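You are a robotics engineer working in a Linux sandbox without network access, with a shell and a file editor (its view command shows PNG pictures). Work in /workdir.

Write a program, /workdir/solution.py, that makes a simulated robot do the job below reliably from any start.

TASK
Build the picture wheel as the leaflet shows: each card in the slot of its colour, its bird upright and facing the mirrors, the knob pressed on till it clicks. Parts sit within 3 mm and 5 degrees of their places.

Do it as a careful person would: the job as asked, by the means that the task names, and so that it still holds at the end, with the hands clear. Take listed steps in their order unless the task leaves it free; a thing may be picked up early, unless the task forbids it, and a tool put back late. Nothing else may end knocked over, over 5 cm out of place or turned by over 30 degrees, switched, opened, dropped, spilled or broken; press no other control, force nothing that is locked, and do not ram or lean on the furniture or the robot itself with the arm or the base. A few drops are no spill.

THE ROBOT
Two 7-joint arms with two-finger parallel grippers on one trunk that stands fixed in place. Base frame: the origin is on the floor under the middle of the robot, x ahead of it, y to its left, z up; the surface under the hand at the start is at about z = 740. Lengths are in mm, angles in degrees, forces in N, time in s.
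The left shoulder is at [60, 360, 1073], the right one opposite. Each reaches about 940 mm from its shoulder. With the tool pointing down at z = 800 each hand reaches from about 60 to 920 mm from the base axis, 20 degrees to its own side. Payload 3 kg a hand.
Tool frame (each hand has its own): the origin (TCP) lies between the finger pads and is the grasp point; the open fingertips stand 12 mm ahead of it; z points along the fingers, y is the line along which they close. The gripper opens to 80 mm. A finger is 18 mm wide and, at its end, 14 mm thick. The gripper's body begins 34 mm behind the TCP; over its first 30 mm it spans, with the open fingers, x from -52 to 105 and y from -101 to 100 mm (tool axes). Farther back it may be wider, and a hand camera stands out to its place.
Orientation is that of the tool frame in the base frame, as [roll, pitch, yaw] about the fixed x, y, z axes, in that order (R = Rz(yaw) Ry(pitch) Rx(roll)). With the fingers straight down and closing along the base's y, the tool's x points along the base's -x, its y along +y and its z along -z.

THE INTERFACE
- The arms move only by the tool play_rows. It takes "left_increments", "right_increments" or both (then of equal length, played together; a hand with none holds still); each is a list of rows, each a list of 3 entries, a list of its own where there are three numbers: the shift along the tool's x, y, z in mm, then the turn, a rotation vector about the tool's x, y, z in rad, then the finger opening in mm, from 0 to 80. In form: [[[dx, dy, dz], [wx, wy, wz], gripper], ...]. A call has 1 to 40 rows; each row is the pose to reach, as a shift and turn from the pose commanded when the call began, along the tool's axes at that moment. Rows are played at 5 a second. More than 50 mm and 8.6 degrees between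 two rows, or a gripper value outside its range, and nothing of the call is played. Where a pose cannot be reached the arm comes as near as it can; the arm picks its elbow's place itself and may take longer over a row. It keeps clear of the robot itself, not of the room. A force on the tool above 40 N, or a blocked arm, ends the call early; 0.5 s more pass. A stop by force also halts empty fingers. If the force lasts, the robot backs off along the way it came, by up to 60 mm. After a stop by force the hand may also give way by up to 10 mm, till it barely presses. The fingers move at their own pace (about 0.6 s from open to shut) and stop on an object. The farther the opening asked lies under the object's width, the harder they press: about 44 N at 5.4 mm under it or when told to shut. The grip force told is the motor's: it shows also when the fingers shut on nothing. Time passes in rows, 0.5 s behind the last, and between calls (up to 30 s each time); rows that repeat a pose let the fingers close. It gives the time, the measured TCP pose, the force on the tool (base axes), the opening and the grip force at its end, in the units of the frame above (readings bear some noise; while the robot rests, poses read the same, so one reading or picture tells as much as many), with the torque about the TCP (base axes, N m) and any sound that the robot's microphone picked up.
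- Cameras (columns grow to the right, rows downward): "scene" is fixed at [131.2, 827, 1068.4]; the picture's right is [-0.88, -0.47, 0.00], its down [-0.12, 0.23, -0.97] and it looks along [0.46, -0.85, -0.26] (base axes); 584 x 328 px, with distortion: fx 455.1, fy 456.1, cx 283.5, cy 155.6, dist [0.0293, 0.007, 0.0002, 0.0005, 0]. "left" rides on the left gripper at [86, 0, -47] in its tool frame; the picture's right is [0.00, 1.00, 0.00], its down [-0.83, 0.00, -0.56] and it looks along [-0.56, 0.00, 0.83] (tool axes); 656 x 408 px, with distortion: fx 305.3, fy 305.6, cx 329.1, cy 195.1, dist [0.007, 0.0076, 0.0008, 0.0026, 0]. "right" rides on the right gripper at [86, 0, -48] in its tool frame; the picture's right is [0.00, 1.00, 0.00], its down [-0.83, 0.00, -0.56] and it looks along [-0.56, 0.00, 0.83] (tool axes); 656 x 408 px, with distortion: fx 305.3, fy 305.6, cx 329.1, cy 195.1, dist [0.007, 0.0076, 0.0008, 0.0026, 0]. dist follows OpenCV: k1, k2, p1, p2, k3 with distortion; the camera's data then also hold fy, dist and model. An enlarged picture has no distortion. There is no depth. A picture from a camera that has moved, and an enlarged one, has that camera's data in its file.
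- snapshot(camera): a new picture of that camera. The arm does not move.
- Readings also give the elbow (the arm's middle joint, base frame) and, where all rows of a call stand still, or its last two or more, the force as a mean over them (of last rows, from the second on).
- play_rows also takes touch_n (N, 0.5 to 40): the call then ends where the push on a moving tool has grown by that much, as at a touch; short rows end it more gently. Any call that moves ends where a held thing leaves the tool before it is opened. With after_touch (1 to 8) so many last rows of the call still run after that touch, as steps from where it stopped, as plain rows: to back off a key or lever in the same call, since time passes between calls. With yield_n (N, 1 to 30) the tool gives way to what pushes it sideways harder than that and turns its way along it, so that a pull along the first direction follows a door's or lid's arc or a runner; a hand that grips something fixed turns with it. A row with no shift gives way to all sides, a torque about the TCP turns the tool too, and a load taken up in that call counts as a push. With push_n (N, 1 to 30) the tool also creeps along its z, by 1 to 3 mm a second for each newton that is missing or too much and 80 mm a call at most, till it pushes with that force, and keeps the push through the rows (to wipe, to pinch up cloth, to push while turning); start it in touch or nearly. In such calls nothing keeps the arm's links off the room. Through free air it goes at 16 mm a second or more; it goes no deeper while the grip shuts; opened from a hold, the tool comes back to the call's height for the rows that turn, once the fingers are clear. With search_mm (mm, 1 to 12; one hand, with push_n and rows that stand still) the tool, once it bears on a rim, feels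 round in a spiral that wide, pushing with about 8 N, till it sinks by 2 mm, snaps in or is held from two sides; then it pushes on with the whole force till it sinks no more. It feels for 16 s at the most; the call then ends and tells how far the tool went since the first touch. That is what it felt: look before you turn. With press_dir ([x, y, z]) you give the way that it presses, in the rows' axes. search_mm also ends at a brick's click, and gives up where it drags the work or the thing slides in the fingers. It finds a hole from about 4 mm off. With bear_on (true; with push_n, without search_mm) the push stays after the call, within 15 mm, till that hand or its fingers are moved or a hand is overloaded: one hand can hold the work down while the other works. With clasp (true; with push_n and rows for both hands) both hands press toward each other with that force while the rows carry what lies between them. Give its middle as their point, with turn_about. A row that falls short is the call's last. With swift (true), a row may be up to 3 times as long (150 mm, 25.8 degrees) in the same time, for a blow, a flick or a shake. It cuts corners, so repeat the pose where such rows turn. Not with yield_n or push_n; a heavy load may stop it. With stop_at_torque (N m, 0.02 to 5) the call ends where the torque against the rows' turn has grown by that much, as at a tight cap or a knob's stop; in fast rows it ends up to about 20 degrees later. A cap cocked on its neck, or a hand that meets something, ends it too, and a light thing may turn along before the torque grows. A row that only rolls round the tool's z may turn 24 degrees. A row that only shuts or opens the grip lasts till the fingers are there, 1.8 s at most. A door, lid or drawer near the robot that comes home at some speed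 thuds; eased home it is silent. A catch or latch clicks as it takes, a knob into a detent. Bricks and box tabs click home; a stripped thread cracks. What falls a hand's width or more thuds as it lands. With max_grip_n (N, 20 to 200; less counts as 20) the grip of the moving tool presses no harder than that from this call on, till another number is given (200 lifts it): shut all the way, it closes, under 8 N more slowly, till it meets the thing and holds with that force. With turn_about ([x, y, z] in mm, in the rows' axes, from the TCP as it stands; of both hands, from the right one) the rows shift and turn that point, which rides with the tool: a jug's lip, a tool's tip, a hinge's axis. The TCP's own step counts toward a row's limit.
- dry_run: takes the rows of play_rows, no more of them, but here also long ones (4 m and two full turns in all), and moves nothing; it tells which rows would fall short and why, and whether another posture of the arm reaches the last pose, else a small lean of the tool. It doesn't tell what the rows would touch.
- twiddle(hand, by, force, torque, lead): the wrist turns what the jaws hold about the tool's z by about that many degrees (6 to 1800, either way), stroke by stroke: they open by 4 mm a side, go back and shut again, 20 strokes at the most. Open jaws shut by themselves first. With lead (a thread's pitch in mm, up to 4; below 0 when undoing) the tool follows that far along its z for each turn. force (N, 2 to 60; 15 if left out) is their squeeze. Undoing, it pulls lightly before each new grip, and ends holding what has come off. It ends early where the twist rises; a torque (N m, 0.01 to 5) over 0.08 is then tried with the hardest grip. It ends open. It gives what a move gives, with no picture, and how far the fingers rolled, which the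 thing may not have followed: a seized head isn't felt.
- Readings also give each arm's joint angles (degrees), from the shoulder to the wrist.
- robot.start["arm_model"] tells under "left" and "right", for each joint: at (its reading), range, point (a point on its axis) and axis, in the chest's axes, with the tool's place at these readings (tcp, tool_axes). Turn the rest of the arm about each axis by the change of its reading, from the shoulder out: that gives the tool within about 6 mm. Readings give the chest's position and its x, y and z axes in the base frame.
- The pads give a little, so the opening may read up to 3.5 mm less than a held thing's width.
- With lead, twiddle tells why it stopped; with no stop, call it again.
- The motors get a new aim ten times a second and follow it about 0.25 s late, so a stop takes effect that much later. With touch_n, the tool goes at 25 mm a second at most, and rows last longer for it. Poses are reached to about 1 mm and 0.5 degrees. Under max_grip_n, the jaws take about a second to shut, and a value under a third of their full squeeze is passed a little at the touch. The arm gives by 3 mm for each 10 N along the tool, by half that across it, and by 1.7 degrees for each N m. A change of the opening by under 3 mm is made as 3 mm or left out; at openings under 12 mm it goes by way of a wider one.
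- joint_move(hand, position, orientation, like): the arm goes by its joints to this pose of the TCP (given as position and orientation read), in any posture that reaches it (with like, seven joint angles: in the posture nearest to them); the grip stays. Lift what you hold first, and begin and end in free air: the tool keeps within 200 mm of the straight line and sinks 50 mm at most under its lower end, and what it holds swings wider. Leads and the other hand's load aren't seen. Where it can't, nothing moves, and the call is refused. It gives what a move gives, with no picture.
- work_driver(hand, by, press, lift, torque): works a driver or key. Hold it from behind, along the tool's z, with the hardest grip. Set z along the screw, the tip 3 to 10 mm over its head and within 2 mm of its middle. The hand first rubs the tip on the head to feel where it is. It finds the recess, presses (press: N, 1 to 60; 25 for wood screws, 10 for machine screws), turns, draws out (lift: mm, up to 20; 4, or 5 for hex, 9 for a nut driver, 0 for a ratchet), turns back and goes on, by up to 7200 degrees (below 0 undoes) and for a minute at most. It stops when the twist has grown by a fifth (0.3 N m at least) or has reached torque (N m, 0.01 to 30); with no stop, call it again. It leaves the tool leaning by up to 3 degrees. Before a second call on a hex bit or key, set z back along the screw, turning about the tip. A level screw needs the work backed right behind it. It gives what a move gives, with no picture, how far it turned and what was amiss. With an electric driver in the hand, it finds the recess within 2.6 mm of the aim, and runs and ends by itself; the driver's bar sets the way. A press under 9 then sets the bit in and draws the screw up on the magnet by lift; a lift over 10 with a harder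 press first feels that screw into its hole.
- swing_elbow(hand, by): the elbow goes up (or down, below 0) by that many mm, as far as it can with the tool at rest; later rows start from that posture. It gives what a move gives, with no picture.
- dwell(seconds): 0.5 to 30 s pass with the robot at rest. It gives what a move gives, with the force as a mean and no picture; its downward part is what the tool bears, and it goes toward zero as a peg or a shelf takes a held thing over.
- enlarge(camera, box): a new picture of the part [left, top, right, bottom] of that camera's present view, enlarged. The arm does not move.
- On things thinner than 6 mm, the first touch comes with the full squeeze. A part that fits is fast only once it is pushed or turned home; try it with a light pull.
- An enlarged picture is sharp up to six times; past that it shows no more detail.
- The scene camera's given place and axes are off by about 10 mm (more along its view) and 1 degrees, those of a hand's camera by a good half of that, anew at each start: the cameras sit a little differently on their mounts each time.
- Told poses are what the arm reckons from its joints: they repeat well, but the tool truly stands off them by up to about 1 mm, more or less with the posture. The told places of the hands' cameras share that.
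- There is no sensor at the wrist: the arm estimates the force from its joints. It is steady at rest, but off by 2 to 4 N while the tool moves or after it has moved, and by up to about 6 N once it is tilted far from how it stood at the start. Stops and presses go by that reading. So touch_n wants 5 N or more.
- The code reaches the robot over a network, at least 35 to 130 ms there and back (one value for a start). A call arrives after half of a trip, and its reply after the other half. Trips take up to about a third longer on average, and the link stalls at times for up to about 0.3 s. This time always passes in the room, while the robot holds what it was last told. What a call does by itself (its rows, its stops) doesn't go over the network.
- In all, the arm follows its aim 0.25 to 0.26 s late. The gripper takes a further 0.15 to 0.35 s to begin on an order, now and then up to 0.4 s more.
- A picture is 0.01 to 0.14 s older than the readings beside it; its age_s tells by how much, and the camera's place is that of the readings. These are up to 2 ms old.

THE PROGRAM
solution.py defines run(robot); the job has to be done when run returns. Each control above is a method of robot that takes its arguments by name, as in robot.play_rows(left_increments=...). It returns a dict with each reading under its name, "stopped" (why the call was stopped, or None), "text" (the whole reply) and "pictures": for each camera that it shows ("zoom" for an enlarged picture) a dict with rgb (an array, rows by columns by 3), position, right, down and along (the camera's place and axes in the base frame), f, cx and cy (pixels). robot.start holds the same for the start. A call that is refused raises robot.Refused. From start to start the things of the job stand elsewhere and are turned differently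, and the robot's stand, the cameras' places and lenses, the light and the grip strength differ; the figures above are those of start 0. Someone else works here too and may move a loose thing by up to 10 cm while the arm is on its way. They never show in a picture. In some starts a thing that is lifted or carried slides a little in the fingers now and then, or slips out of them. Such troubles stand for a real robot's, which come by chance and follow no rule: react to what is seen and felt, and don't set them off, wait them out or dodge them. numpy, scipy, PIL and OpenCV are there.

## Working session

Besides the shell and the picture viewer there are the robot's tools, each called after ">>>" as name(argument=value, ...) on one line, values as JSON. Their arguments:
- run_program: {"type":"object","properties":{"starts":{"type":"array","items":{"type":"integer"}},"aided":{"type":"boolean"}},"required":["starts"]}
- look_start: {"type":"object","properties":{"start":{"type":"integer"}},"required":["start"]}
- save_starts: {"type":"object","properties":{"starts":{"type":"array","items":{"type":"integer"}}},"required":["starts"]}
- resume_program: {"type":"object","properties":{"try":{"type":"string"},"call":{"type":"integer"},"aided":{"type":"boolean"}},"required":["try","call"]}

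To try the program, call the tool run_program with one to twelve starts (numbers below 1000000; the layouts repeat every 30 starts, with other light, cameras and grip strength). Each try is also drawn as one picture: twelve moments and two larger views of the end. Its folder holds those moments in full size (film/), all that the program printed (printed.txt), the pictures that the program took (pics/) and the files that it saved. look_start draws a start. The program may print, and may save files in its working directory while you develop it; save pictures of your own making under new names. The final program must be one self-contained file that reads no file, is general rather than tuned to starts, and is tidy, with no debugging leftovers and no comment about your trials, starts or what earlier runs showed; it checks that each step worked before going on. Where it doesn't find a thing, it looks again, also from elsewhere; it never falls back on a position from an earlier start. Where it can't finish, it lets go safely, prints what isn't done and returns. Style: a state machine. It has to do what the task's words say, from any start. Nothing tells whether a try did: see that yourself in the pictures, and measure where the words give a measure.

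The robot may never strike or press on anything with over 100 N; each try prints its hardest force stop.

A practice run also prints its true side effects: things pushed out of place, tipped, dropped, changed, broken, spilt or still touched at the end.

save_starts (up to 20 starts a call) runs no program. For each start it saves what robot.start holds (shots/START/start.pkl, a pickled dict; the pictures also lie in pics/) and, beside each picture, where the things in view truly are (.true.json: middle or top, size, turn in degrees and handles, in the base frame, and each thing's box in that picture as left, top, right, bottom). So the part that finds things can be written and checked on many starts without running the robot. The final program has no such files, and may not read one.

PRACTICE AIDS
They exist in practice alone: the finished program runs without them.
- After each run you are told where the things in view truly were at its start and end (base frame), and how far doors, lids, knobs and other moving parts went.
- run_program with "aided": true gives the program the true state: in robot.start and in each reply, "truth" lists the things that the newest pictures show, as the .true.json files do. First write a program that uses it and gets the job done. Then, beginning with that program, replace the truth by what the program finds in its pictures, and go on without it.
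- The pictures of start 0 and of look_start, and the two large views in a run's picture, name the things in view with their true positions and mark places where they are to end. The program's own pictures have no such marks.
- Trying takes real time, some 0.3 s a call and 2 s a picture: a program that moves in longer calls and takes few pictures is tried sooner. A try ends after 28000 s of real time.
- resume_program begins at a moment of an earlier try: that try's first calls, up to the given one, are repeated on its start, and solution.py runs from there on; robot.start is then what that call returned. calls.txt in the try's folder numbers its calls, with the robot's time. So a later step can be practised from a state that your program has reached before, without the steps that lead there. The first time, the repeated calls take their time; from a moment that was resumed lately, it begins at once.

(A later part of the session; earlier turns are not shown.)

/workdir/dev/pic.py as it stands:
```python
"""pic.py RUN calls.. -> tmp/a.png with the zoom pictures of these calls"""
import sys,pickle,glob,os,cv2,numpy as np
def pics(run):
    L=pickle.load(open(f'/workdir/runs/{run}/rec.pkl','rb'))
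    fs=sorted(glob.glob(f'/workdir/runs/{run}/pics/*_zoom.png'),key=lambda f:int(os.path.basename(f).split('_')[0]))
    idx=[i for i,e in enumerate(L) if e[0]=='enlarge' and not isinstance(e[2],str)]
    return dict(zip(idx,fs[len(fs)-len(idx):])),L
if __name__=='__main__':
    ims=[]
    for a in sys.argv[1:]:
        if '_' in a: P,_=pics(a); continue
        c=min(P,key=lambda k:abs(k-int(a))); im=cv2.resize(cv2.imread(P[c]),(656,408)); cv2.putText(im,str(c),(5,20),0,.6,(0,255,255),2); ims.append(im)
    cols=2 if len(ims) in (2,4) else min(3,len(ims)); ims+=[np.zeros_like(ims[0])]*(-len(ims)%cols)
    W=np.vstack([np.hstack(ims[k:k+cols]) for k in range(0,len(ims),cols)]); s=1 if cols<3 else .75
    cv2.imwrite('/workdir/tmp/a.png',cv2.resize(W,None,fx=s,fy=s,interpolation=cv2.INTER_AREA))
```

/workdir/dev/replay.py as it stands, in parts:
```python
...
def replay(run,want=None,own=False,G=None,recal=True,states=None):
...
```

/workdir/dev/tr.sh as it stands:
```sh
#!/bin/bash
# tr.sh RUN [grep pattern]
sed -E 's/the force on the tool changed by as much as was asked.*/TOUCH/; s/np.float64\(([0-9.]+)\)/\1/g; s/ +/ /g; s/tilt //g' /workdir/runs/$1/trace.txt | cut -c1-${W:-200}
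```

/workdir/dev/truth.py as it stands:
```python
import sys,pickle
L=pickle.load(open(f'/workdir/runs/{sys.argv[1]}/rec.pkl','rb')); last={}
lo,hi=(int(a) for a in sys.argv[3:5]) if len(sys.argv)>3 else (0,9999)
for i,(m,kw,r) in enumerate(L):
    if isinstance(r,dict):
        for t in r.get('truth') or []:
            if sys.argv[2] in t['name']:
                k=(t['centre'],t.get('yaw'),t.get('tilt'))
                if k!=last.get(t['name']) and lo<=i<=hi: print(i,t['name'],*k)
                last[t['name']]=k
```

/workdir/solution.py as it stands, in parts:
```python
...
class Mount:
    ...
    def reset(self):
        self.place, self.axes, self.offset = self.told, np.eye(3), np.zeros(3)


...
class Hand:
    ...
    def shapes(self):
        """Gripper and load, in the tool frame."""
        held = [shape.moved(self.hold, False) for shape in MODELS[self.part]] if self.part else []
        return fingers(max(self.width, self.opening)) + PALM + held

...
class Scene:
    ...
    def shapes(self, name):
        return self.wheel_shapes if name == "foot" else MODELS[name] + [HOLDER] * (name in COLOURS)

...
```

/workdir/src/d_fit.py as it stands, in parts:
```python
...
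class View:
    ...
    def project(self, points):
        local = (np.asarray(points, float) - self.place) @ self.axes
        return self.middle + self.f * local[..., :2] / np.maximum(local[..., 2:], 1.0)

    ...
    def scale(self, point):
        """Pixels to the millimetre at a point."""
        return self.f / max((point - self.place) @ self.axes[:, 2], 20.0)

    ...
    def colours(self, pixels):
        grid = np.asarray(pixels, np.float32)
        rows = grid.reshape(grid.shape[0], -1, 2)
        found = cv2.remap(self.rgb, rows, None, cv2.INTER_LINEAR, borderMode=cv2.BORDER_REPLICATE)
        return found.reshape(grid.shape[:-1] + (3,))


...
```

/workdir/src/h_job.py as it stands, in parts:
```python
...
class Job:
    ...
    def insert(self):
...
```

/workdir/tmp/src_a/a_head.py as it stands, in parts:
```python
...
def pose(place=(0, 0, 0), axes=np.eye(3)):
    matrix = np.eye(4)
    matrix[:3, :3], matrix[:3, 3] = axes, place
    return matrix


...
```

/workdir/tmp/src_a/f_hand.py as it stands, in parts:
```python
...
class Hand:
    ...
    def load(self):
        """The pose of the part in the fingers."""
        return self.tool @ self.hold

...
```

View /workdir/tmp/a.png

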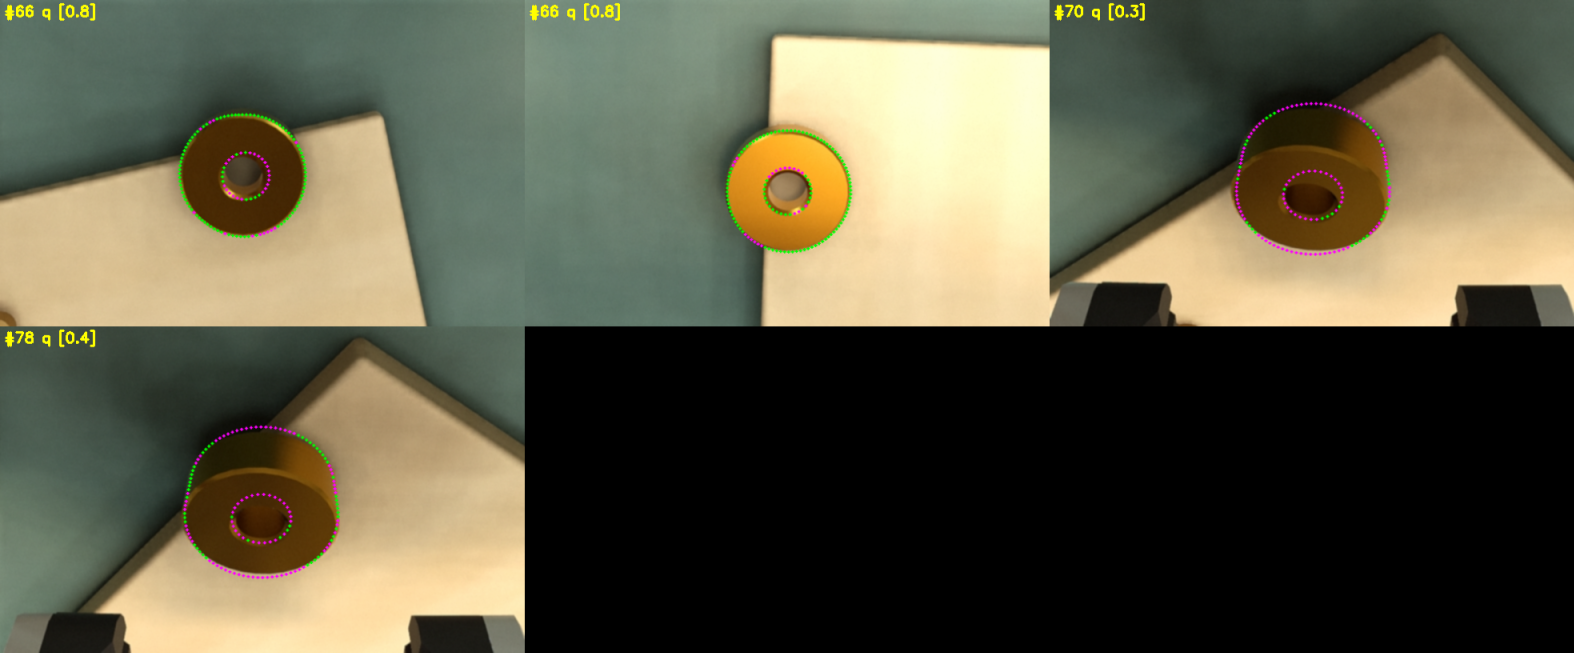

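```bash
cd /workdir && W=150 dev/tr.sh 034_start120 | grep -n -A32 'locate orange' | head -50; python dev/replay.py runs/034_start120 156 158 164 170 176 | tail -3
```

```text
59:[locate orange] #152 t=250
60- measure orange True [ 487. -218.4 747.3] ERR [ 0.1 -0.3 -0.7] 0/0 dyaw -0.4 q 0.98
61-[grasp orange] #156 t=258
62- grasp at right [ 487.2 -218.2 794.3] yaw 96 lean 0 cost 0
63- TROUBLE the orange is not where it was #158 q [0.12]
64-[recover orange] #158 t=262
65:[locate orange] #158 t=262
66- measure orange True [ 486.9 -218.3 747.3] ERR [ 0.1 -0.3 -0.7] 0/0 dyaw -0.4 q 0.99
67-[grasp orange] #162 t=269
68- grasp at right [ 487.2 -218.2 794.3] yaw 96 lean 0 cost 0
69- TROUBLE the orange is not where it was #164 q [0.06]
70-[recover orange] #164 t=272
71:[locate orange] #164 t=272
72- measure orange True [ 486.9 -218.2 747.3] ERR [ 0. -0.1 -0.7] 0/0 dyaw -0.4 q 0.99
73-[grasp orange] #168 t=279
74- grasp at right [ 487.1 -218.1 794.3] yaw 96 lean 0 cost 0
75- TROUBLE the orange is not where it was #170 q [0.03]
76-[recover orange] #170 t=283
77:[locate orange] #170 t=283
78- measure orange True [ 486.9 -218.3 747.5] ERR [ 0. -0.3 -0.5] 0/0 dyaw -0.4 q 0.99
79-[grasp orange] #174 t=290
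80- grasp at right [ 487.1 -218.2 794.5] yaw 96 lean 0 cost 0
81- lower left -0.1 F [-0.8, -0.9, 0.9]
82- took right 3.0 [-0.7, -0.8, 1.1] [34.1, 18.7, -12.9, 145.9, 13.9, 16.0, -87.8]
83-[inspect_card orange] #181 t=300
84- load moved 0.8 hold [-1.3 0.1 46.9] lean 0.5 REL [ 0.1 0.6 -1. ] q [0.96]
85-[aim orange] #184 t=304
86- load moved 1.4 hold [-0.4 0.1 45.9] lean 0.3 REL [-0.6 0.3 0.2] q [0.94, 0.87]
87-[insert orange] #187 t=308
88- lower left -0.2 F [-1.3, 0.7, 1.7]
89- lower left 0.2 F [-2.0, 0.5, 0.5]
90-[check orange] #193 t=318
91- at seat orange q 0.93 off [-0.1 -0.7 -0.3] lean 0.4 yaw -0.2 ERR [ 0.8 -0.8 -0.5] 0/0 dyaw 0.0
92-[locate yellow] #196 t=320
93- measure yellow True [ 561.8 -265.1 747.5] ERR [-0. -1. -0.5] 0/0 dyaw -0.4 q 0.98
94-[grasp yellow] #200 t=327
95- grasp at right [ 562.1 -264.9 794.5] yaw 96 lean 0 cost 0
96- lower left -0.3 F [-1.6, 0.3, 0.0]
97- took right 3.0 [-1.8, 0.4, -0.6] [27.1, 24.9, -14.2, 134.2, 15.8, 21.7, -96.5]
98-[aim yellow] #206 t=337
99- load moved 1.1 hold [-0.2 0. 46. ] lean 0.2 REL [-1.2 0.7 -0.1] q [0.9, 0.86]
100-[insert yellow] #209 t=340
101- lower left 0.0 F [-2.3, 1.7, -0.3]
102- lower left 0.9 F [-0.7, -0.2, 2.3]
103-[check yellow] #216 t=352
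104- at seat yellow q 0.89 off [-0.2 -0.2 -0.4] lean 0.7 yaw -0.5 ERR [ 0.8 -0.9 -0.7] 1/1 dyaw -0.3
105-[locate green] #219 t=354
106- measure green True [ 476.3 -110.7 747.2] ERR [ 0.4 -0.6 -0.8] 0/0 dyaw -0.5 q 1.00
107-[grasp green] #223 t=360
108- grasp at right [ 476.6 -110.6 794.2] yaw 96 lean 0 cost 0
  grasp at right [ 487.1 -218.2  794.5] yaw 96 lean 0 cost 0
  lower left -0.1 F [-0.8, -0.9, 0.9]
  took right 3.0 [-0.7, -0.8, 1.1] [34.1, 18.7, -12.9, 145.9, 13.9, 16.0, -87.8]
```

View /workdir/tmp/a.png

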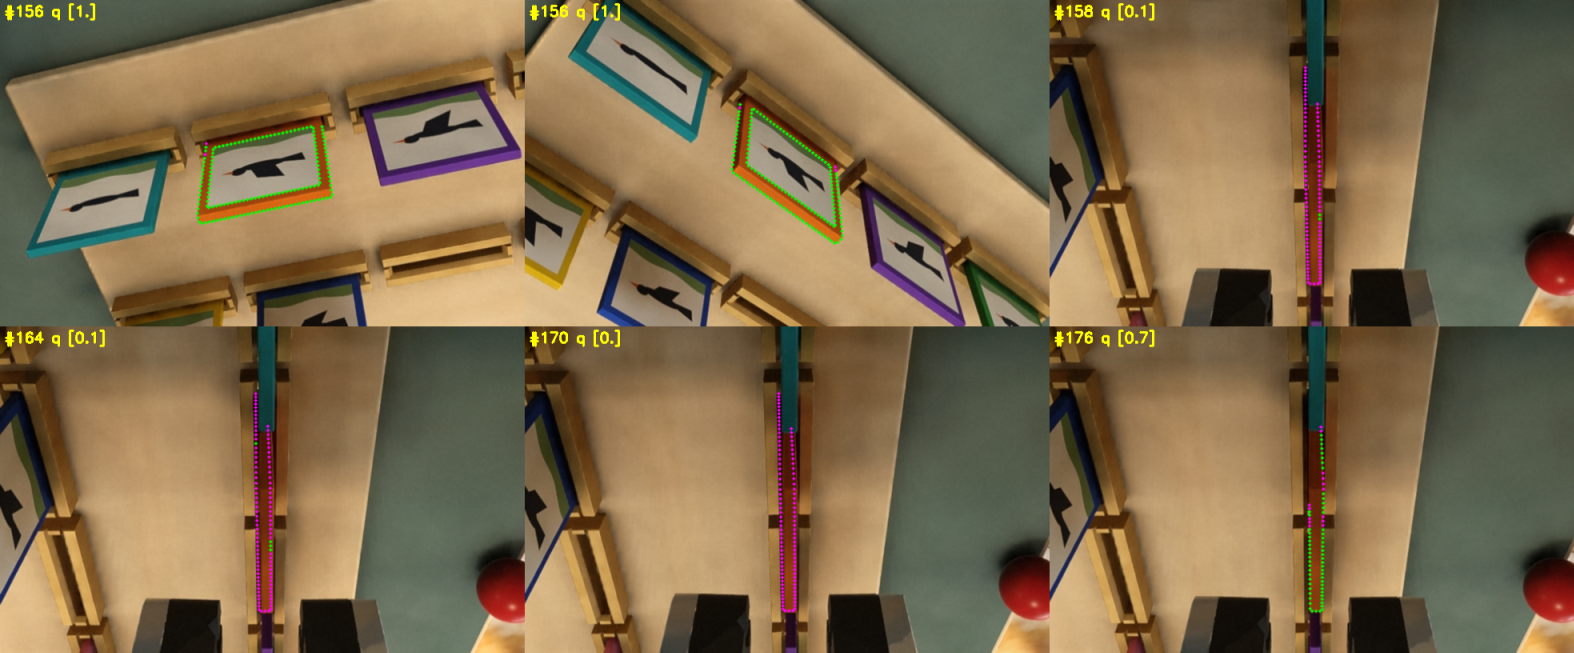

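```bash
cd /workdir && cat > tmp/o.py <<'E'
import sys; sys.path.insert(0,'dev')
import replay, numpy as np, cv2
G=replay.replay('runs/034_start120',[158,176])
for c in (158,176):
    n,views,bodies,q,among,errs=[f for f in G['_FITS'] if f[0]==c][-1]
    v=views[0]; b=bodies[0]
    print(c,b.place,G['angle'](b.pose[:3,0],v.place-b.place), v.scale(b.place))
    for z,y in ((52,0),(52,-12),(52,12),(35,20),(35,-20)):
        p=G['carry'](b.pose,[(x,y,z) for x in np.arange(-4,4.1,.5)])
        col=v.colours(v.project(p)); h,s=G['hue_and_strength'](col)
        print(z,y,'hue',h.round().astype(int),'\n   str',(s*100).round().astype(int),'\n   cue',(G['cue']('orange',col)*100).round().astype(int),'\n   R',col[:,0].round().astype(int))
E
python tmp/o.py | tail -44
```

```text
  lower left -0.1 F [-0.8, -0.9, 0.9]
  took right 3.0 [-0.7, -0.8, 1.1] [34.1, 18.7, -12.9, 145.9, 13.9, 16.0, -87.8]
158 [ 487.7 -218.2  747.5] 90.02060613193436 3.977678625581038
52 0 hue [35 35 34 34 33 27 22 21 22 22 22 21 19 22 32 34 33] 
   str [55 56 56 55 52 65 75 82 84 83 82 82 66 58 50 53 54] 
   cue [  0   1   3   0   0  56 100 100 100 100 100 100  64  19   0   0   0] 
   R [157 157 155 151 127  53  73 118 128 131 127 124 110  46  95  98  96]
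52 -12 hue [35 34 34 34 32 23 22 22 23 22 22 22 19 23 32 32 32] 
   str [56 58 57 56 59 66 76 82 83 83 81 79 66 59 54 56 56] 
   cue [  3   7   6   3  16  59 100 100 100 100 100 100  61  24   0   2   5] 
   R [159 157 153 151 103  55  94 128 130 128 127 129  95  58 103 109 110]
52 12 hue [35 34 34 34 33 26 28 21 20 20 20 20 20 29 31 31 31] 
   str [50 49 47 46 43 75 63 84 82 82 80 79 68 66 58 58 58] 
   cue [  0   0   0   0   0 100  43 100 100 100 100 100  74  61  11  14  11] 
   R [170 172 175 180 177  52 114 108 105  98 100  98  98  90 149 153 155]
35 20 hue [34 34 33 34 31 18 16 18 17 18 18 18 17 15 13 21 24] 
   str [59 58 58 58 58 69 73 77 80 80 81 81 80 73 70 70 73] 
   cue [ 12   7  10   8  14  76  93 100 100 100 100 100 100  78  53  83 100] 
   R [140 139 137 134  78  32  41  65  66  68  67  63  65  51  29  79 100]
35 -20 hue [35 35 34 33 29 23 22 22 22 22 22 22 21 16 23 31 32] 
   str [56 56 56 51 69 66 77 83 84 82 83 83 77 67 59 51 55] 
   cue [  2   2   3   0  79  62 100 100 100 100 100 100 100  60  21   0   0] 
   R [155 154 150 141  60  58 100 131 135 137 134 133 138  86  48  95  99]
176 [ 486.8 -218.2  747.6] 90.54638017708022 3.986281215254254
52 0 hue [34 35 34 27 19 21 21 21 21 21 21 18 32 32 34 33 32] 
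   str [56 56 53 60 61 78 82 82 82 82 76 71 52 54 55 54 51] 
   cue [  2   3   0  25  34 100 100 100 100 100 100  89   0   0   1   0   0] 
   R [161 156 127  60  56 104 130 130 127 123 129  74  92  95  94  97 112]
52 -12 hue [35 34 33 27 20 23 23 23 23 23 22 22 30 31 31 31 33] 
   str [57 57 55 60 64 78 84 83 83 81 73 69 54 55 56 56 49] 
   cue [  4   5   1  30  52 100 100 100 100 100 100  75   0   1   4   3   0] 
   R [160 154 121  61  60 124 137 135 134 132 129  70 104 107 109 112 131]
52 12 hue [26 26 27 26 28 22 20 20 19 19 19 23 25 26 24 26 32] 
   str [70 71 71 70 72 80 81 82 81 81 76 74 75 75 74 75 53] 
   cue [ 86  86  91  84  93 100 100 100 100 100 100 100 100 100 100 100   0] 
   R [ 58  60  57  51  71 101 106 100  98  98 103  76  62  65  64  70 111]
35 20 hue [34 33 28 21 11 15 18 18 18 18 19 17 11 22 25 25 25] 
   str [59 57 65 71 66 69 80 82 81 80 83 70 72 66 72 72 72] 
   cue [ 11   7  56  89  27  62 100 100 100 100 100  81  33  62  93  92  96] 
   R [135 128  70  37  30  57  68  70  71  68  69  66  32  89 101 101 105]
35 -20 hue [35 35 31 26 18 21 22 22 22 22 22 21 18 28 30 32 32] 
   str [56 53 64 58 67 78 81 82 84 83 84 76 68 53 54 56 55] 
   cue [  2   0  41  17  65 100 100 100 100 100 100 100  72   0   0   2   1] 
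   R [157 151  74  57  53 110 139 140 137 137 133 141  92  91  95  93  94]
```

```bash
cd /workdir && python dev/truth.py 034_start147 leaflet 2>&1 | head -12; W=170 dev/tr.sh 034_start147 | tail -42; python - <<'E'
import pickle
L=pickle.load(open('runs/034_start147/rec.pkl','rb'))
for i,e in enumerate(L):
    if isinstance(e[2],dict):
        for t in e[2].get('truth') or []:
            if 'leaflet' in t['name']: print(i,t['centre'],t['yaw'],end=' | ')
E
```

```text
0 picture wheel leaflet [852.0, -16.0, 873.0] -90.0 0
376 picture wheel leaflet [852.0, -15.0, 873.0] -90.0 0
381 picture wheel leaflet [881.0, -12.0, 873.0] -85.0 0
 #385 right [744.9, 138.3, 892.1] F [-1.9, -0.5, -0.8] w 15.3 right hand out of reach, approached as far as the arm can: row 13 (row 13: the arm is stretched; short by 7.
 measure knob False [831. 145. 753.6] q 0.00
 measure knob True [ 361.1 -361. 752.8] ERR [0.1 0. 1.8] 0/157 q 0.97
 hole [-1.3 3.4 9.3] alpha 158 score 1.00 157
[grasp knob] #396 t=640
 grasp at right [ 362. -359.7 758.6] yaw 55 lean 15 cost 6
 lower left 0.5 F [0.1, 0.6, -1.1]
 took right 22.3 [0.1, 0.6, -1.1] [26.7, 15.9, -23.8, 163.0, -25.7, 13.1, -26.0]
[inspect_knob knob] #404 t=651
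[hand_over knob] #404 t=651
 meeting: giver yaw -260 lean 90, taker yaw -10 lean 90 alpha 162 -> 3
 load moved 0.8 hold [-0.2 -0.2 6.8] lean 162.1 REL [-0.5 -0.4 1.1] q [0.82]
 elbow left [48.2, -27.5, -44.3, 155.3, -25.9, 47.9, -64.9] -> [6.4, -20.4, -0.6, 156.3, 0.1, 44.2, -84.6]
 lower left -0.3 F [-1.9, -1.4, -5.0]
 took left 22.4 [-2.2, -1.5, -4.3] [8.9, 16.6, 10.4, 132.5, 96.0, 82.9, -59.9]
[inspect_knob knob] #417 t=676
 elbow right [101.0, -8.8, -73.5, 134.0, -11.0, 49.3, -65.2] -> [31.9, -2.9, -4.9, 134.7, -0.7, 47.9, -72.8]
 load moved 1.3 hold [0.4 0.4 5.9] lean 3.3 REL [ 0.5 -0.5 -0.1] q [0.84]
 hole [ 0.6 -9.1 -4.2] alpha 65 score 0.95 66
[aim knob] #423 t=690
 load moved 1.5 hold [0.2 0.1 7.3] lean 3.5 REL [-0. -0.4 -0.6] q [0.96, 0.91]
[insert knob] #426 t=695
 lower left 1.0 F [-2.3, 1.8, 1.7]
[press knob] #430 t=700
 lower left 1.5 F [-2.2, 0.5, 1.1]
 #437 left [440.9, 73.3, 884.7] F [-5.1, 1.5, 13.8] w 0.0 heard: snap
 pushed [440.9, 73.3, 884.7] [-5.1, 1.5, 13.8] True
[check knob] #438 t=711
 at seat knob q 0.92 off [-0.3 -0.4 0.1] lean 0.2 yaw 0.0 ERR [-0.2 0.4 -0.2] 0/0 
[review knob] #441 t=712
 at seat drum q 0.76 off [0.3 0.2 0.6] lean 0.2 yaw -2.9 ERR [0.4 0.1 0.2] 0/0 dyaw -0.6
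 at seat red q 0.89 off [-0.1 -0.6 0.2] lean 0.2 yaw 0.5 ERR [-0.4 0.3 -0.1] 0/0 dyaw -0.2
 at seat orange q 0.81 off [ 0.1 -0.4 0.2] lean 0.1 yaw 0.6 ERR [ 0.1 0.4 -0.2] 0/0 dyaw -0.0
 at seat yellow q 0.74 off [ 0.1 -0.6 0.2] lean 0.2 yaw 0.4 ERR [ 0.3 -0.1 -0.2] 0/0 dyaw 0.7
 at seat green q 0.82 off [ 0.2 -0.3 0.1] lean 0.3 yaw -0.3 ERR [ 0.3 -0.4 -0.4] 0/0 dyaw 0.0
 at seat teal q 0.87 off [0.5 0.1 0.1] lean 0.4 yaw 0.2 ERR [ 0.4 0.3 -0.2] 0/0 dyaw -0.4
 at seat blue q 0.81 off [0.6 0.7 0. ] lean 0.5 yaw 0.2 ERR [ 0.2 -0.3 -0.2] 0/0 dyaw -0.5
 at seat purple q 0.80 off [ 0. -0.3 0.1] lean 0.3 yaw -0.1 ERR [-0.7 -0.3 -0. ] 0/0 dyaw 0.2
 at seat pink q 0.79 off [-0.1 0.1 0.2] lean 0.2 yaw -0.2 ERR [0.1 0.7 0.1] 0/0 dyaw 0.2
 at seat knob q 0.95 off [0.3 0.2 0.2] lean 0.1 yaw 0.0 ERR [ 0.2 0.1 -0.1] 0/0 
[finish knob] #450 t=730
 elbow left [27.7, -22.0, -22.9, 156.1, -12.4, 44.9, -74.9] -> [6.3, -20.4, -0.5, 156.3, -0.5, 44.0, -83.8]
0 [852.0, -16.0, 873.0] -90.0 | 14 [852.0, -16.0, 873.0] -90.0 | 15 [852.0, -16.0, 873.0] -90.0 | 16 [852.0, -16.0, 873.0] -90.0 | 17 [852.0, -16.0, 873.0] -90.0 | 18 [852.0, -16.0, 873.0] -90.0 | 19 [852.0, -16.0, 873.0] -90.0 | 20 [852.0, -16.0, 873.0] -90.0 | 21 [852.0, -16.0, 873.0] -90.0 | 34 [852.0, -16.0, 873.0] -90.0 | 35 [852.0, -16.0, 873.0] -90.0 | 36 [852.0, -16.0, 873.0] -90.0 | 37 [852.0, -16.0, 873.0] -90.0 | 54 [852.0, -16.0, 873.0] -90.0 | 55 [852.0, -16.0, 873.0] -90.0 | 56 [852.0, -16.0, 873.0] -90.0 | 57 [852.0, -16.0, 873.0] -90.0 | 58 [852.0, -16.0, 873.0] -90.0 | 59 [852.0, -16.0, 873.0] -90.0 | 60 [852.0, -16.0, 873.0] -90.0 | 61 [852.0, -16.0, 873.0] -90.0 | 76 [852.0, -16.0, 873.0] -90.0 | 77 [852.0, -16.0, 873.0] -90.0 | 78 [852.0, -16.0, 873.0] -90.0 | 79 [852.0, -16.0, 873.0] -90.0 | 80 [852.0, -16.0, 873.0] -90.0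 | 81 [852.0, -16.0, 873.0] -90.0 | 82 [852.0, -16.0, 873.0] -90.0 | 83 [852.0, -16.0, 873.0] -90.0 | 84 [852.0, -16.0, 873.0] -90.0 | 85 [852.0, -16.0, 873.0] -90.0 | 86 [852.0, -16.0, 873.0] -90.0 | 87 [852.0, -16.0, 873.0] -90.0 | 88 [852.0, -16.0, 873.0] -90.0 | 89 [852.0, -16.0, 873.0] -90.0 | 90 [852.0, -16.0, 873.0] -90.0 | 91 [852.0, -16.0, 873.0] -90.0 | 92 [852.0, -16.0, 873.0] -90.0 | 102 [852.0, -16.0, 873.0] -90.0 | 103 [852.0, -16.0, 873.0] -90.0 | 104 [852.0, -16.0, 873.0] -90.0 | 105 [852.0, -16.0, 873.0] -90.0 | 106 [852.0, -16.0, 873.0] -90.0 | 107 [852.0, -16.0, 873.0] -90.0 | 108 [852.0, -16.0, 873.0] -90.0 | 109 [852.0, -16.0, 873.0] -90.0 | 110 [852.0, -16.0, 873.0] -90.0 | 111 [852.0, -16.0, 873.0] -90.0 | 112 [852.0, -16.0, 873.0] -90.0 | 113 [852.0, -16.0, 873.0] -90.0 | 114 [852.0, -16.0, 873.0] -90.0 | 115 [852.0, -16.0, 873.0] -90.0 | 116 [852.0, -16.0, 873.0] -90.0 | 117 [852.0, -16.0, 873.0] -90.0 | 118 [852.0, -16.0, 873.0] -90.0 | 119 [852.0, -16.0, 873.0] -90.0 | 120 [852.0, -16.0, 873.0] -90.0 | 121 [852.0, -16.0, 873.0] -90.0 | 122 [852.0, -16.0, 873.0] -90.0 | 123 [852.0, -16.0, 873.0] -90.0 | 124 [852.0, -16.0, 873.0] -90.0 | 125 [852.0, -16.0, 873.0] -90.0 | 126 [852.0, -16.0, 873.0] -90.0 | 127 [852.0, -16.0, 873.0] -90.0 | 128 [852.0, -16.0, 873.0] -90.0 | 129 [852.0, -16.0, 873.0] -90.0 | 130 [852.0, -16.0, 873.0] -90.0 | 131 [852.0, -16.0, 873.0] -90.0 | 132 [852.0, -16.0, 873.0] -90.0 | 133 [852.0, -16.0, 873.0] -90.0 | 134 [852.0, -16.0, 873.0] -90.0 | 135 [852.0, -16.0, 873.0] -90.0 | 136 [852.0, -16.0, 873.0] -90.0 | 144 [852.0, -16.0, 873.0] -90.0 | 145 [852.0, -16.0, 873.0] -90.0 | 146 [852.0, -16.0, 873.0] -90.0 | 147 [852.0, -16.0, 873.0] -90.0 | 148 [852.0, -16.0, 873.0] -90.0 | 149 [852.0, -16.0, 873.0] -90.0 | 150 [852.0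, -16.0, 873.0] -90.0 | 151 [852.0, -16.0, 873.0] -90.0 | 156 [852.0, -16.0, 873.0] -90.0 | 157 [852.0, -16.0, 873.0] -90.0 | 158 [852.0, -16.0, 873.0] -90.0 | 159 [852.0, -16.0, 873.0] -90.0 | 160 [852.0, -16.0, 873.0] -90.0 | 161 [852.0, -16.0, 873.0] -90.0 | 162 [852.0, -16.0, 873.0] -90.0 | 163 [852.0, -16.0, 873.0] -90.0 | 164 [852.0, -16.0, 873.0] -90.0 | 165 [852.0, -16.0, 873.0] -90.0 | 166 [852.0, -16.0, 873.0] -90.0 | 167 [852.0, -16.0, 873.0] -90.0 | 168 [852.0, -16.0, 873.0] -90.0 | 169 [852.0, -16.0, 873.0] -90.0 | 170 [852.0, -16.0, 873.0] -90.0 | 171 [852.0, -16.0, 873.0] -90.0 | 172 [852.0, -16.0, 873.0] -90.0 | 173 [852.0, -16.0, 873.0] -90.0 | 174 [852.0, -16.0, 873.0] -90.0 | 175 [852.0, -16.0, 873.0] -90.0 | 186 [852.0, -16.0, 873.0] -90.0 | 187 [852.0, -16.0, 873.0] -90.0 | 188 [852.0, -16.0, 873.0] -90.0 | 189 [852.0, -16.0, 873.0] -90.0 | 190 [852.0, -16.0, 873.0] -90.0 | 191 [852.0, -16.0, 873.0] -90.0 | 192 [852.0, -16.0, 873.0] -90.0 | 193 [852.0, -16.0, 873.0] -90.0 | 194 [852.0, -16.0, 873.0] -90.0 | 195 [852.0, -16.0, 873.0] -90.0 | 196 [852.0, -16.0, 873.0] -90.0 | 197 [852.0, -16.0, 873.0] -90.0 | 198 [852.0, -16.0, 873.0] -90.0 | 199 [852.0, -16.0, 873.0] -90.0 | 200 [852.0, -16.0, 873.0] -90.0 | 211 [852.0, -16.0, 873.0] -90.0 | 212 [852.0, -16.0, 873.0] -90.0 | 213 [852.0, -16.0, 873.0] -90.0 | 214 [852.0, -16.0, 873.0] -90.0 | 215 [852.0, -16.0, 873.0] -90.0 | 216 [852.0, -16.0, 873.0] -90.0 | 217 [852.0, -16.0, 873.0] -90.0 | 218 [852.0, -16.0, 873.0] -90.0 | 219 [852.0, -16.0, 873.0] -90.0 | 220 [852.0, -16.0, 873.0] -90.0 | 221 [852.0, -16.0, 873.0] -90.0 | 234 [852.0, -16.0, 873.0] -90.0 | 235 [852.0, -16.0, 873.0] -90.0 | 236 [852.0, -16.0, 873.0] -90.0 | 237 [852.0, -16.0, 873.0] -90.0 | 238 [852.0, -16.0, 873.0] -90.0 | 239 [852.0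, -16.0, 873.0] -90.0 | 240 [852.0, -16.0, 873.0] -90.0 | 241 [852.0, -16.0, 873.0] -90.0 | 242 [852.0, -16.0, 873.0] -90.0 | 243 [852.0, -16.0, 873.0] -90.0 | 244 [852.0, -16.0, 873.0] -90.0 | 258 [852.0, -16.0, 873.0] -90.0 | 259 [852.0, -16.0, 873.0] -90.0 | 260 [852.0, -16.0, 873.0] -90.0 | 261 [852.0, -16.0, 873.0] -90.0 | 262 [852.0, -16.0, 873.0] -90.0 | 263 [852.0, -16.0, 873.0] -90.0 | 264 [852.0, -16.0, 873.0] -90.0 | 265 [852.0, -16.0, 873.0] -90.0 | 266 [852.0, -16.0, 873.0] -90.0 | 267 [852.0, -16.0, 873.0] -90.0 | 268 [852.0, -16.0, 873.0] -90.0 | 276 [852.0, -16.0, 873.0] -90.0 | 277 [852.0, -16.0, 873.0] -90.0 | 278 [852.0, -16.0, 873.0] -90.0 | 279 [852.0, -16.0, 873.0] -90.0 | 280 [852.0, -16.0, 873.0] -90.0 | 281 [852.0, -16.0, 873.0] -90.0 | 282 [852.0, -16.0, 873.0] -90.0 | 285 [852.0, -16.0, 873.0] -90.0 | 286 [852.0, -16.0, 873.0] -90.0 | 301 [852.0, -16.0, 873.0] -90.0 | 302 [852.0, -16.0, 873.0] -90.0 | 303 [852.0, -16.0, 873.0] -90.0 | 304 [852.0, -16.0, 873.0] -90.0 | 305 [852.0, -16.0, 873.0] -90.0 | 306 [852.0, -16.0, 873.0] -90.0 | 307 [852.0, -16.0, 873.0] -90.0 | 308 [852.0, -16.0, 873.0] -90.0 | 309 [852.0, -16.0, 873.0] -90.0 | 310 [852.0, -16.0, 873.0] -90.0 | 311 [852.0, -16.0, 873.0] -90.0 | 312 [852.0, -16.0, 873.0] -90.0 | 313 [852.0, -16.0, 873.0] -90.0 | 314 [852.0, -16.0, 873.0] -90.0 | 325 [852.0, -16.0, 873.0] -90.0 | 326 [852.0, -16.0, 873.0] -90.0 | 327 [852.0, -16.0, 873.0] -90.0 | 328 [852.0, -16.0, 873.0] -90.0 | 329 [852.0, -16.0, 873.0] -90.0 | 330 [852.0, -16.0, 873.0] -90.0 | 331 [852.0, -16.0, 873.0] -90.0 | 332 [852.0, -16.0, 873.0] -90.0 | 333 [852.0, -16.0, 873.0] -90.0 | 334 [852.0, -16.0, 873.0] -90.0 | 335 [852.0, -16.0, 873.0] -90.0 | 336 [852.0, -16.0, 873.0] -90.0 | 337 [852.0, -16.0, 873.0] -90.0 | 338 [852.0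, -16.0, 873.0] -90.0 | 343 [852.0, -16.0, 873.0] -90.0 | 344 [852.0, -16.0, 873.0] -90.0 | 345 [852.0, -16.0, 873.0] -90.0 | 346 [852.0, -16.0, 873.0] -90.0 | 347 [852.0, -16.0, 873.0] -90.0 | 348 [852.0, -16.0, 873.0] -90.0 | 349 [852.0, -16.0, 873.0] -90.0 | 350 [852.0, -16.0, 873.0] -90.0 | 351 [852.0, -16.0, 873.0] -90.0 | 352 [852.0, -16.0, 873.0] -90.0 | 353 [852.0, -16.0, 873.0] -90.0 | 354 [852.0, -16.0, 873.0] -90.0 | 355 [852.0, -16.0, 873.0] -90.0 | 356 [852.0, -16.0, 873.0] -90.0 | 357 [852.0, -16.0, 873.0] -90.0 | 358 [852.0, -16.0, 873.0] -90.0 | 359 [852.0, -16.0, 873.0] -90.0 | 360 [852.0, -16.0, 873.0] -90.0 | 361 [852.0, -16.0, 873.0] -90.0 | 367 [852.0, -16.0, 873.0] -90.0 | 368 [852.0, -16.0, 873.0] -90.0 | 369 [852.0, -16.0, 873.0] -90.0 | 370 [852.0, -16.0, 873.0] -90.0 | 371 [852.0, -16.0, 873.0] -90.0 | 372 [852.0, -16.0, 873.0] -90.0 | 373 [852.0, -16.0, 873.0] -90.0 | 374 [852.0, -16.0, 873.0] -90.0 | 375 [852.0, -16.0, 873.0] -90.0 | 376 [852.0, -15.0, 873.0] -90.0 | 377 [852.0, -15.0, 873.0] -90.0 | 378 [852.0, -15.0, 873.0] -90.0 | 379 [852.0, -15.0, 873.0] -90.0 | 380 [852.0, -15.0, 873.0] -90.0 | 381 [881.0, -12.0, 873.0] -85.0 | 382 [881.0, -12.0, 873.0] -85.0 | 385 [881.0, -12.0, 873.0] -85.0 | 386 [881.0, -12.0, 873.0] -85.0 | 387 [881.0, -12.0, 873.0] -85.0 | 388 [881.0, -12.0, 873.0] -85.0 | 389 [881.0, -12.0, 873.0] -85.0 | 390 [881.0, -12.0, 873.0] -85.0 | 405 [881.0, -12.0, 873.0] -85.0 | 406 [881.0, -12.0, 873.0] -85.0 | 407 [881.0, -12.0, 873.0] -85.0 | 408 [881.0, -12.0, 873.0] -85.0 | 409 [881.0, -12.0, 873.0] -85.0 | 410 [881.0, -12.0, 873.0] -85.0 | 411 [881.0, -12.0, 873.0] -85.0 | 412 [881.0, -12.0, 873.0] -85.0 | 413 [881.0, -12.0, 873.0] -85.0 | 414 [881.0, -12.0, 873.0] -85.0 | 415 [881.0, -12.0, 873.0] -85.0 | 416 [881.0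, -12.0, 873.0] -85.0 | 417 [881.0, -12.0, 873.0] -85.0 | 418 [881.0, -12.0, 873.0] -85.0 | 419 [881.0, -12.0, 873.0] -85.0 | 420 [881.0, -12.0, 873.0] -85.0 | 421 [881.0, -12.0, 873.0] -85.0 | 424 [881.0, -12.0, 873.0] -85.0 | 425 [881.0, -12.0, 873.0] -85.0 | 426 [881.0, -12.0, 873.0] -85.0 | 427 [881.0, -12.0, 873.0] -85.0 | 428 [881.0, -12.0, 873.0] -85.0 | 429 [881.0, -12.0, 873.0] -85.0 | 430 [881.0, -12.0, 873.0] -85.0 | 431 [881.0, -12.0, 873.0] -85.0 | 432 [881.0, -12.0, 873.0] -85.0 | 433 [881.0, -12.0, 873.0] -85.0 | 434 [881.0, -12.0, 873.0] -85.0 | 435 [881.0, -12.0, 873.0] -85.0 | 436 [881.0, -12.0, 873.0] -85.0 | 437 [881.0, -12.0, 873.0] -85.0 | 438 [881.0, -12.0, 873.0] -85.0 | 443 [881.0, -12.0, 873.0] -85.0 | 444 [881.0, -12.0, 873.0] -85.0 | 445 [881.0, -12.0, 873.0] -85.0 | 446 [881.0, -12.0, 873.0] -85.0 | 
```

```bash
cd /workdir && W=170 dev/tr.sh 034_start139 | grep -A26 'locate red' | head -34
```

```text
[locate red] #118 t=204
 measure red True [ 654.6 -282.9 748.5] ERR [-0.1 0.1 0.5] 1/0 dyaw -0.3 q 1.00
[grasp red] #122 t=209
 grasp at right [ 655.2 -282.8 795.5] yaw 90 lean 1 cost 0
 lower left -0.2 F [-1.1, 0.9, -0.7]
 took right 2.3 [-0.8, 1.5, -0.4] [2.1, 33.9, 5.2, 115.1, -5.9, 31.8, -78.4]
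[aim red] #128 t=219
 load moved 2.4 hold [-0.4 -0. 44.6] lean 0.1 REL [-0.9 1. 0.5] q [0.93, 0.84]
[insert red] #131 t=222
 lower left -0.3 F [-0.2, 0.9, -1.4]
 #137 right [642.7, -10.0, 837.4] F [0.2, 0.6, -0.4] w 2.3 stopped in row 7 (right hand): TOUCH
 #138 right [642.0, -10.0, 837.1] F [0.4, 0.5, -0.9] w 2.1 stopped in row 3 (right hand): TOUCH
 lower left 5.1 F [0.4, 0.5, -0.9]
 TROUBLE the red did not go in #139 q [0.93, 0.84]
[recover red] #139 t=235
[aim red] #139 t=235
 load moved 5.4 hold [-0.9 -0.2 50. ] lean 0.7 REL [-0.8 1.1 0.4] q [0.91, 0.8]
 load moved 0.2 hold [-0.8 -0.1 50. ] lean 0.6 REL [-0.6 0.3 0.3] q [0.93, 0.83]
[insert red] #145 t=238
 lower left -0.1 F [-0.9, 2.0, -0.6]
 lower left 0.3 F [-0.7, 1.0, 1.5]
[check red] #153 t=249
 at seat red q 0.91 off [ 0.1 0.3 -0.1] lean 0.5 yaw 0.4 ERR [-0.5 -0.5 0.8] 0/1 dyaw -0.1
[locate orange] #156 t=252
 measure orange True [ 584. -337.2 748.6] ERR [ 0.2 -0.2 0.6] 1/0 dyaw -0.1 q 0.97
[grasp orange] #160 t=260
 grasp at right [ 584.4 -337.1 795.6] yaw 90 lean 1 cost 0
```

```bash
cd /workdir && W=170 dev/tr.sh 034_start147 | grep -A9 'locate knob' | head -12; cat > tmp/lf.py <<'E'
import pickle,glob,sys,numpy as np
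for d in sorted(sum([glob.glob(f'/workdir/runs/{n}_start*') for n in sys.argv[1:]],[])):
    sys.path.insert(0,'/workdir')
    try:
        L=pickle.load(open(d+'/rec.pkl','rb')); S=pickle.load(open(d+'/snaps.pkl','rb'))
    except Exception as e: print(d,e); continue
    T=[t for e in L if isinstance(e[2],dict) for t in e[2].get('truth') or [] if 'leaflet' in t['name']]
    lf=S[-1][2]['leaflet']
    if not T: continue
    t=T[0]; mv=np.linalg.norm(np.subtract(T[-1]['centre'],t['centre']))
    if lf is None: print(d[-12:],'NONE',t['centre'],t['yaw'],mv); continue
    loc=np.linalg.inv(lf[1])@[*t['centre'],1]
    print(d[-12:],'centre in wedge %.0f %.0f'%(loc[0],loc[1]),'ends %.0f %.0f'%(lf[0][:,1].min()-loc[1],lf[0][:,1].max()-loc[1]),'dyaw %.0f'%(np.degrees(np.arctan2(lf[1][1,0],lf[1][0,0]))-t['yaw']-90),'moved %.0f'%mv, t.get('size') if d.endswith('147') else '')
E
python tmp/lf.py 032 033 034
```

```text
[locate knob] #366 t=569
 measure knob False [856.8 125.1 753.1] q 0.00
 measure knob False [869.5 42.5 731.3] q 0.00
 measure knob False [830. -45.4 753. ] q 0.00
 #385 right [744.9, 138.3, 892.1] F [-1.9, -0.5, -0.8] w 15.3 right hand out of reach, approached as far as the arm can: row 13 (row 13: the arm is stretched; short by 7.
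 measure knob False [831. 145. 753.6] q 0.00
 measure knob True [ 361.1 -361. 752.8] ERR [0.1 0. 1.8] 0/157 q 0.97
 hole [-1.3 3.4 9.3] alpha 158 score 1.00 157
[grasp knob] #396 t=640
 grasp at right [ 362. -359.7 758.6] yaw 55 lean 15 cost 6
/032_start62 centre in wedge 96 -44 ends -217 218 dyaw 0 moved 0 
/032_start63 centre in wedge 99 226 ends -221 212 dyaw 0 moved 0 
/032_start64 centre in wedge 95 287 ends -221 214 dyaw 1 moved 0 
/032_start68 centre in wedge 96 166 ends -244 193 dyaw 2 moved 0 
/032_start69 centre in wedge 98 -52 ends -231 209 dyaw 0 moved 0 
/032_start73 centre in wedge 94 -275 ends -208 289 dyaw 1 moved 0 
/032_start74 centre in wedge 233 -631 ends -375 300 dyaw 54 moved 0 
/032_start78 centre in wedge 95 207 ends -220 218 dyaw 0 moved 0 
/032_start79 centre in wedge 100 208 ends -348 206 dyaw 0 moved 0 
/032_start80 centre in wedge 96 -222 ends -224 217 dyaw 0 moved 0 
/032_start86 centre in wedge 97 280 ends -218 214 dyaw 0 moved 0 
/032_start87 centre in wedge 96 -15 ends -216 221 dyaw 0 moved 0 
033_start100 centre in wedge 98 -34 ends -218 355 dyaw -1 moved 0 
033_start101 centre in wedge 94 -76 ends -218 219 dyaw 0 moved 0 
033_start102 centre in wedge 96 -230 ends -208 223 dyaw 1 moved 0 
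/033_start90 centre in wedge 99 57 ends -219 220 dyaw 0 moved 0 
/033_start91 centre in wedge 98 324 ends -216 220 dyaw 0 moved 0 
/033_start95 centre in wedge 98 -146 ends -218 219 dyaw 0 moved 0 
/033_start96 centre in wedge 95 -100 ends -217 219 dyaw 0 moved 0 
/033_start97 centre in wedge 96 80 ends -224 215 dyaw 1 moved 0 
034_start120 centre in wedge 96 41 ends -220 215 dyaw 1 moved 0 
034_start123 centre in wedge 99 226 ends -219 212 dyaw 0 moved 0 
034_start124 centre in wedge 98 301 ends -218 214 dyaw 0 moved 0 
034_start128 centre in wedge 92 166 ends -212 291 dyaw 2 moved 0 
034_start129 centre in wedge 94 -52 ends -222 212 dyaw 0 moved 0 
034_start130 centre in wedge 97 -52 ends -215 369 dyaw 0 moved 0 
034_start132 centre in wedge 96 -213 ends -209 221 dyaw 0 moved 0 
034_start139 centre in wedge 96 225 ends -357 204 dyaw -1 moved 0 
034_start143 centre in wedge 97 280 ends -219 216 dyaw 0 moved 0 
034_start145 centre in wedge 98 208 ends -223 213 dyaw 0 moved 0 
034_start146 centre in wedge 97 280 ends -228 211 dyaw 0 moved 0 
034_start147 centre in wedge -36 -16 ends -221 216 dyaw 0 moved 29 [420.0, 193.0, 265.0]
```

```bash
cd /workdir && python dev/pic.py 034_start147 2 4 032_start74 2 4
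```

```text
(no output)
```

View /workdir/tmp/a.png

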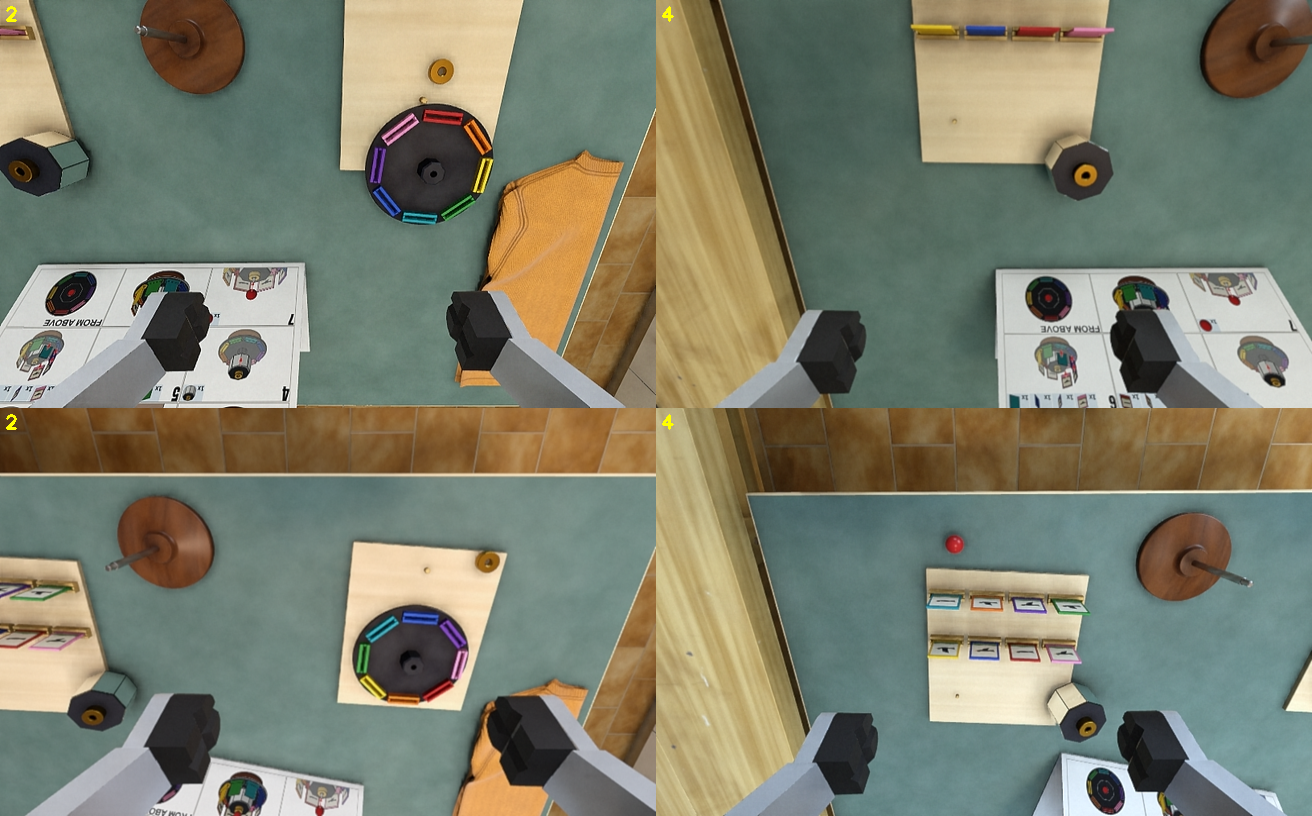

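```bash
cd /workdir && cat > dev/lset.py <<'E'
"""lset.py [make]: offline test of find_leaflet on the overviews of all recorded runs"""
import sys,glob,pickle,os,numpy as np,cv2
sys.path.insert(0,'/workdir/dev'); 
import pic
def code():
    import build
    G={'_LIVE':True,'__name__':'sol','_SKEW':[0]}; os.environ['NOFITS']='1'; exec(compile(build.s,'solution.py','exec'),G); return G
def make():
    out={}
    for d in sorted(glob.glob('/workdir/runs/0[2-9]*_start*')):
        try:
            P,L=pic.pics(os.path.basename(d)); S=pickle.load(open(d+'/snaps.pkl','rb'))
        except Exception as e: continue
        if S[0][1]!='survey' or S[0][0]!=0 or len(S)<2: continue
        T={}
        for e in L[:40]:
            for t in (e[2].get('truth') or [] if isinstance(e[2],dict) else []): T.setdefault(t['name'],t)
        for e in L:
            for t in (e[2].get('truth') or [] if isinstance(e[2],dict) else []): T.setdefault(t['name'],t)
        if 'picture wheel leaflet' not in T: continue
        V=[]
        for i in sorted(P)[:2]:
            h=L[i][1]['camera']; tcp=[e[2] for e in L[:i] if isinstance(e[2],dict) and 'left_position' in e[2] and e[0]!='enlarge'][-1][h+'_position']
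            V.append((L[i][2]['pictures']['zoom'],P[i],tcp,S[1][2]['hands'][h][1]))
        out[os.path.basename(d)]=(V,T,S[1][2]['scene']['table'])
    pickle.dump(out,open('/workdir/tmp/lset.pkl','wb'))
def views(G,V,raw=False):
    out=[]
    for p,f,tcp,m in V:
        M=G['Mount'].__new__(G['Mount']); vars(M).update(m)
        if raw: M.reset()
        out.append(G['View'](dict(p,rgb=cv2.imread(f)[...,::-1]),tcp,M))
    return out
if __name__=='__main__':
    sys.argv,A=sys.argv[:1],sys.argv[1:]
    if 'make' in A: make()
    G=code(); D=pickle.load(open('/workdir/tmp/lset.pkl','rb')); bad=0; W=[]
    for k,(V,T,table) in D.items():
      for raw in (0,1):
        t=T['picture wheel leaflet']; b=G['find_leaflet'](views(G,V,raw),740. if raw else table)
        if b is None: print(k,raw,'NONE',t['centre']); bad+=1; continue
        loc=np.linalg.inv(b.pose)@[*t['centre'],1]; p=b.shapes[0].points; dy=G['bearing_of'](b.pose[:3,0])-t['yaw']-90
        lo,hi=p[:,1].min()-loc[1],p[:,1].max()-loc[1]; W.append(hi-lo)
        if abs(loc[0]-96)>10+15*raw or abs(dy)>4 or lo>-200+15*raw or hi<200-15*raw: bad+=1; print(k,raw,'depth %.0f ends %.0f %.0f dyaw %.0f'%(loc[0],lo,hi,dy),t['centre'])
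    print(len(D),'runs',bad,'bad; width pct',np.percentile(W,(50,90,100)).round())
E
python dev/lset.py make
```

```text
024_start14 0 depth 108 ends -302 199 dyaw 14 [1056.0, 63.0, 873.0]
024_start14 1 depth 108 ends -302 198 dyaw 14 [1056.0, 63.0, 873.0]
024_start19 1 depth 125 ends -339 224 dyaw 12 [1037.0, 10.0, 873.0]
024_start9 1 depth -24 ends -212 228 dyaw -3 [852.0, -7.0, 873.0]
025_start14 0 depth 108 ends -302 196 dyaw 14 [1056.0, 63.0, 873.0]
025_start14 1 depth 108 ends -299 198 dyaw 14 [1056.0, 63.0, 873.0]
025_start9 1 depth -24 ends -212 228 dyaw -3 [852.0, -7.0, 873.0]
030_start0 0 depth -24 ends -194 246 dyaw 1 [920.0, 41.0, 873.0]
030_start0 1 depth -24 ends -187 255 dyaw 1 [920.0, 41.0, 873.0]
032_start68 0 depth 96 ends -244 193 dyaw 2 [968.0, 166.0, 873.0]
032_start74 0 depth 233 ends -375 300 dyaw 54 [1056.0, 63.0, 873.0]
032_start74 1 depth 108 ends -399 169 dyaw 14 [1056.0, 63.0, 873.0]
034_start130 1 depth 92 ends -344 143 dyaw -11 [1040.0, 149.0, 873.0]
034_start139 1 depth 137 ends -336 213 dyaw 24 [1037.0, 10.0, 873.0]
034_start147 0 depth -36 ends -221 216 dyaw 0 [852.0, -16.0, 873.0]
034_start147 1 depth -48 ends -218 224 dyaw 0 [852.0, -16.0, 873.0]
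64 runs 16 bad; width pct [438. 551. 679.]
```

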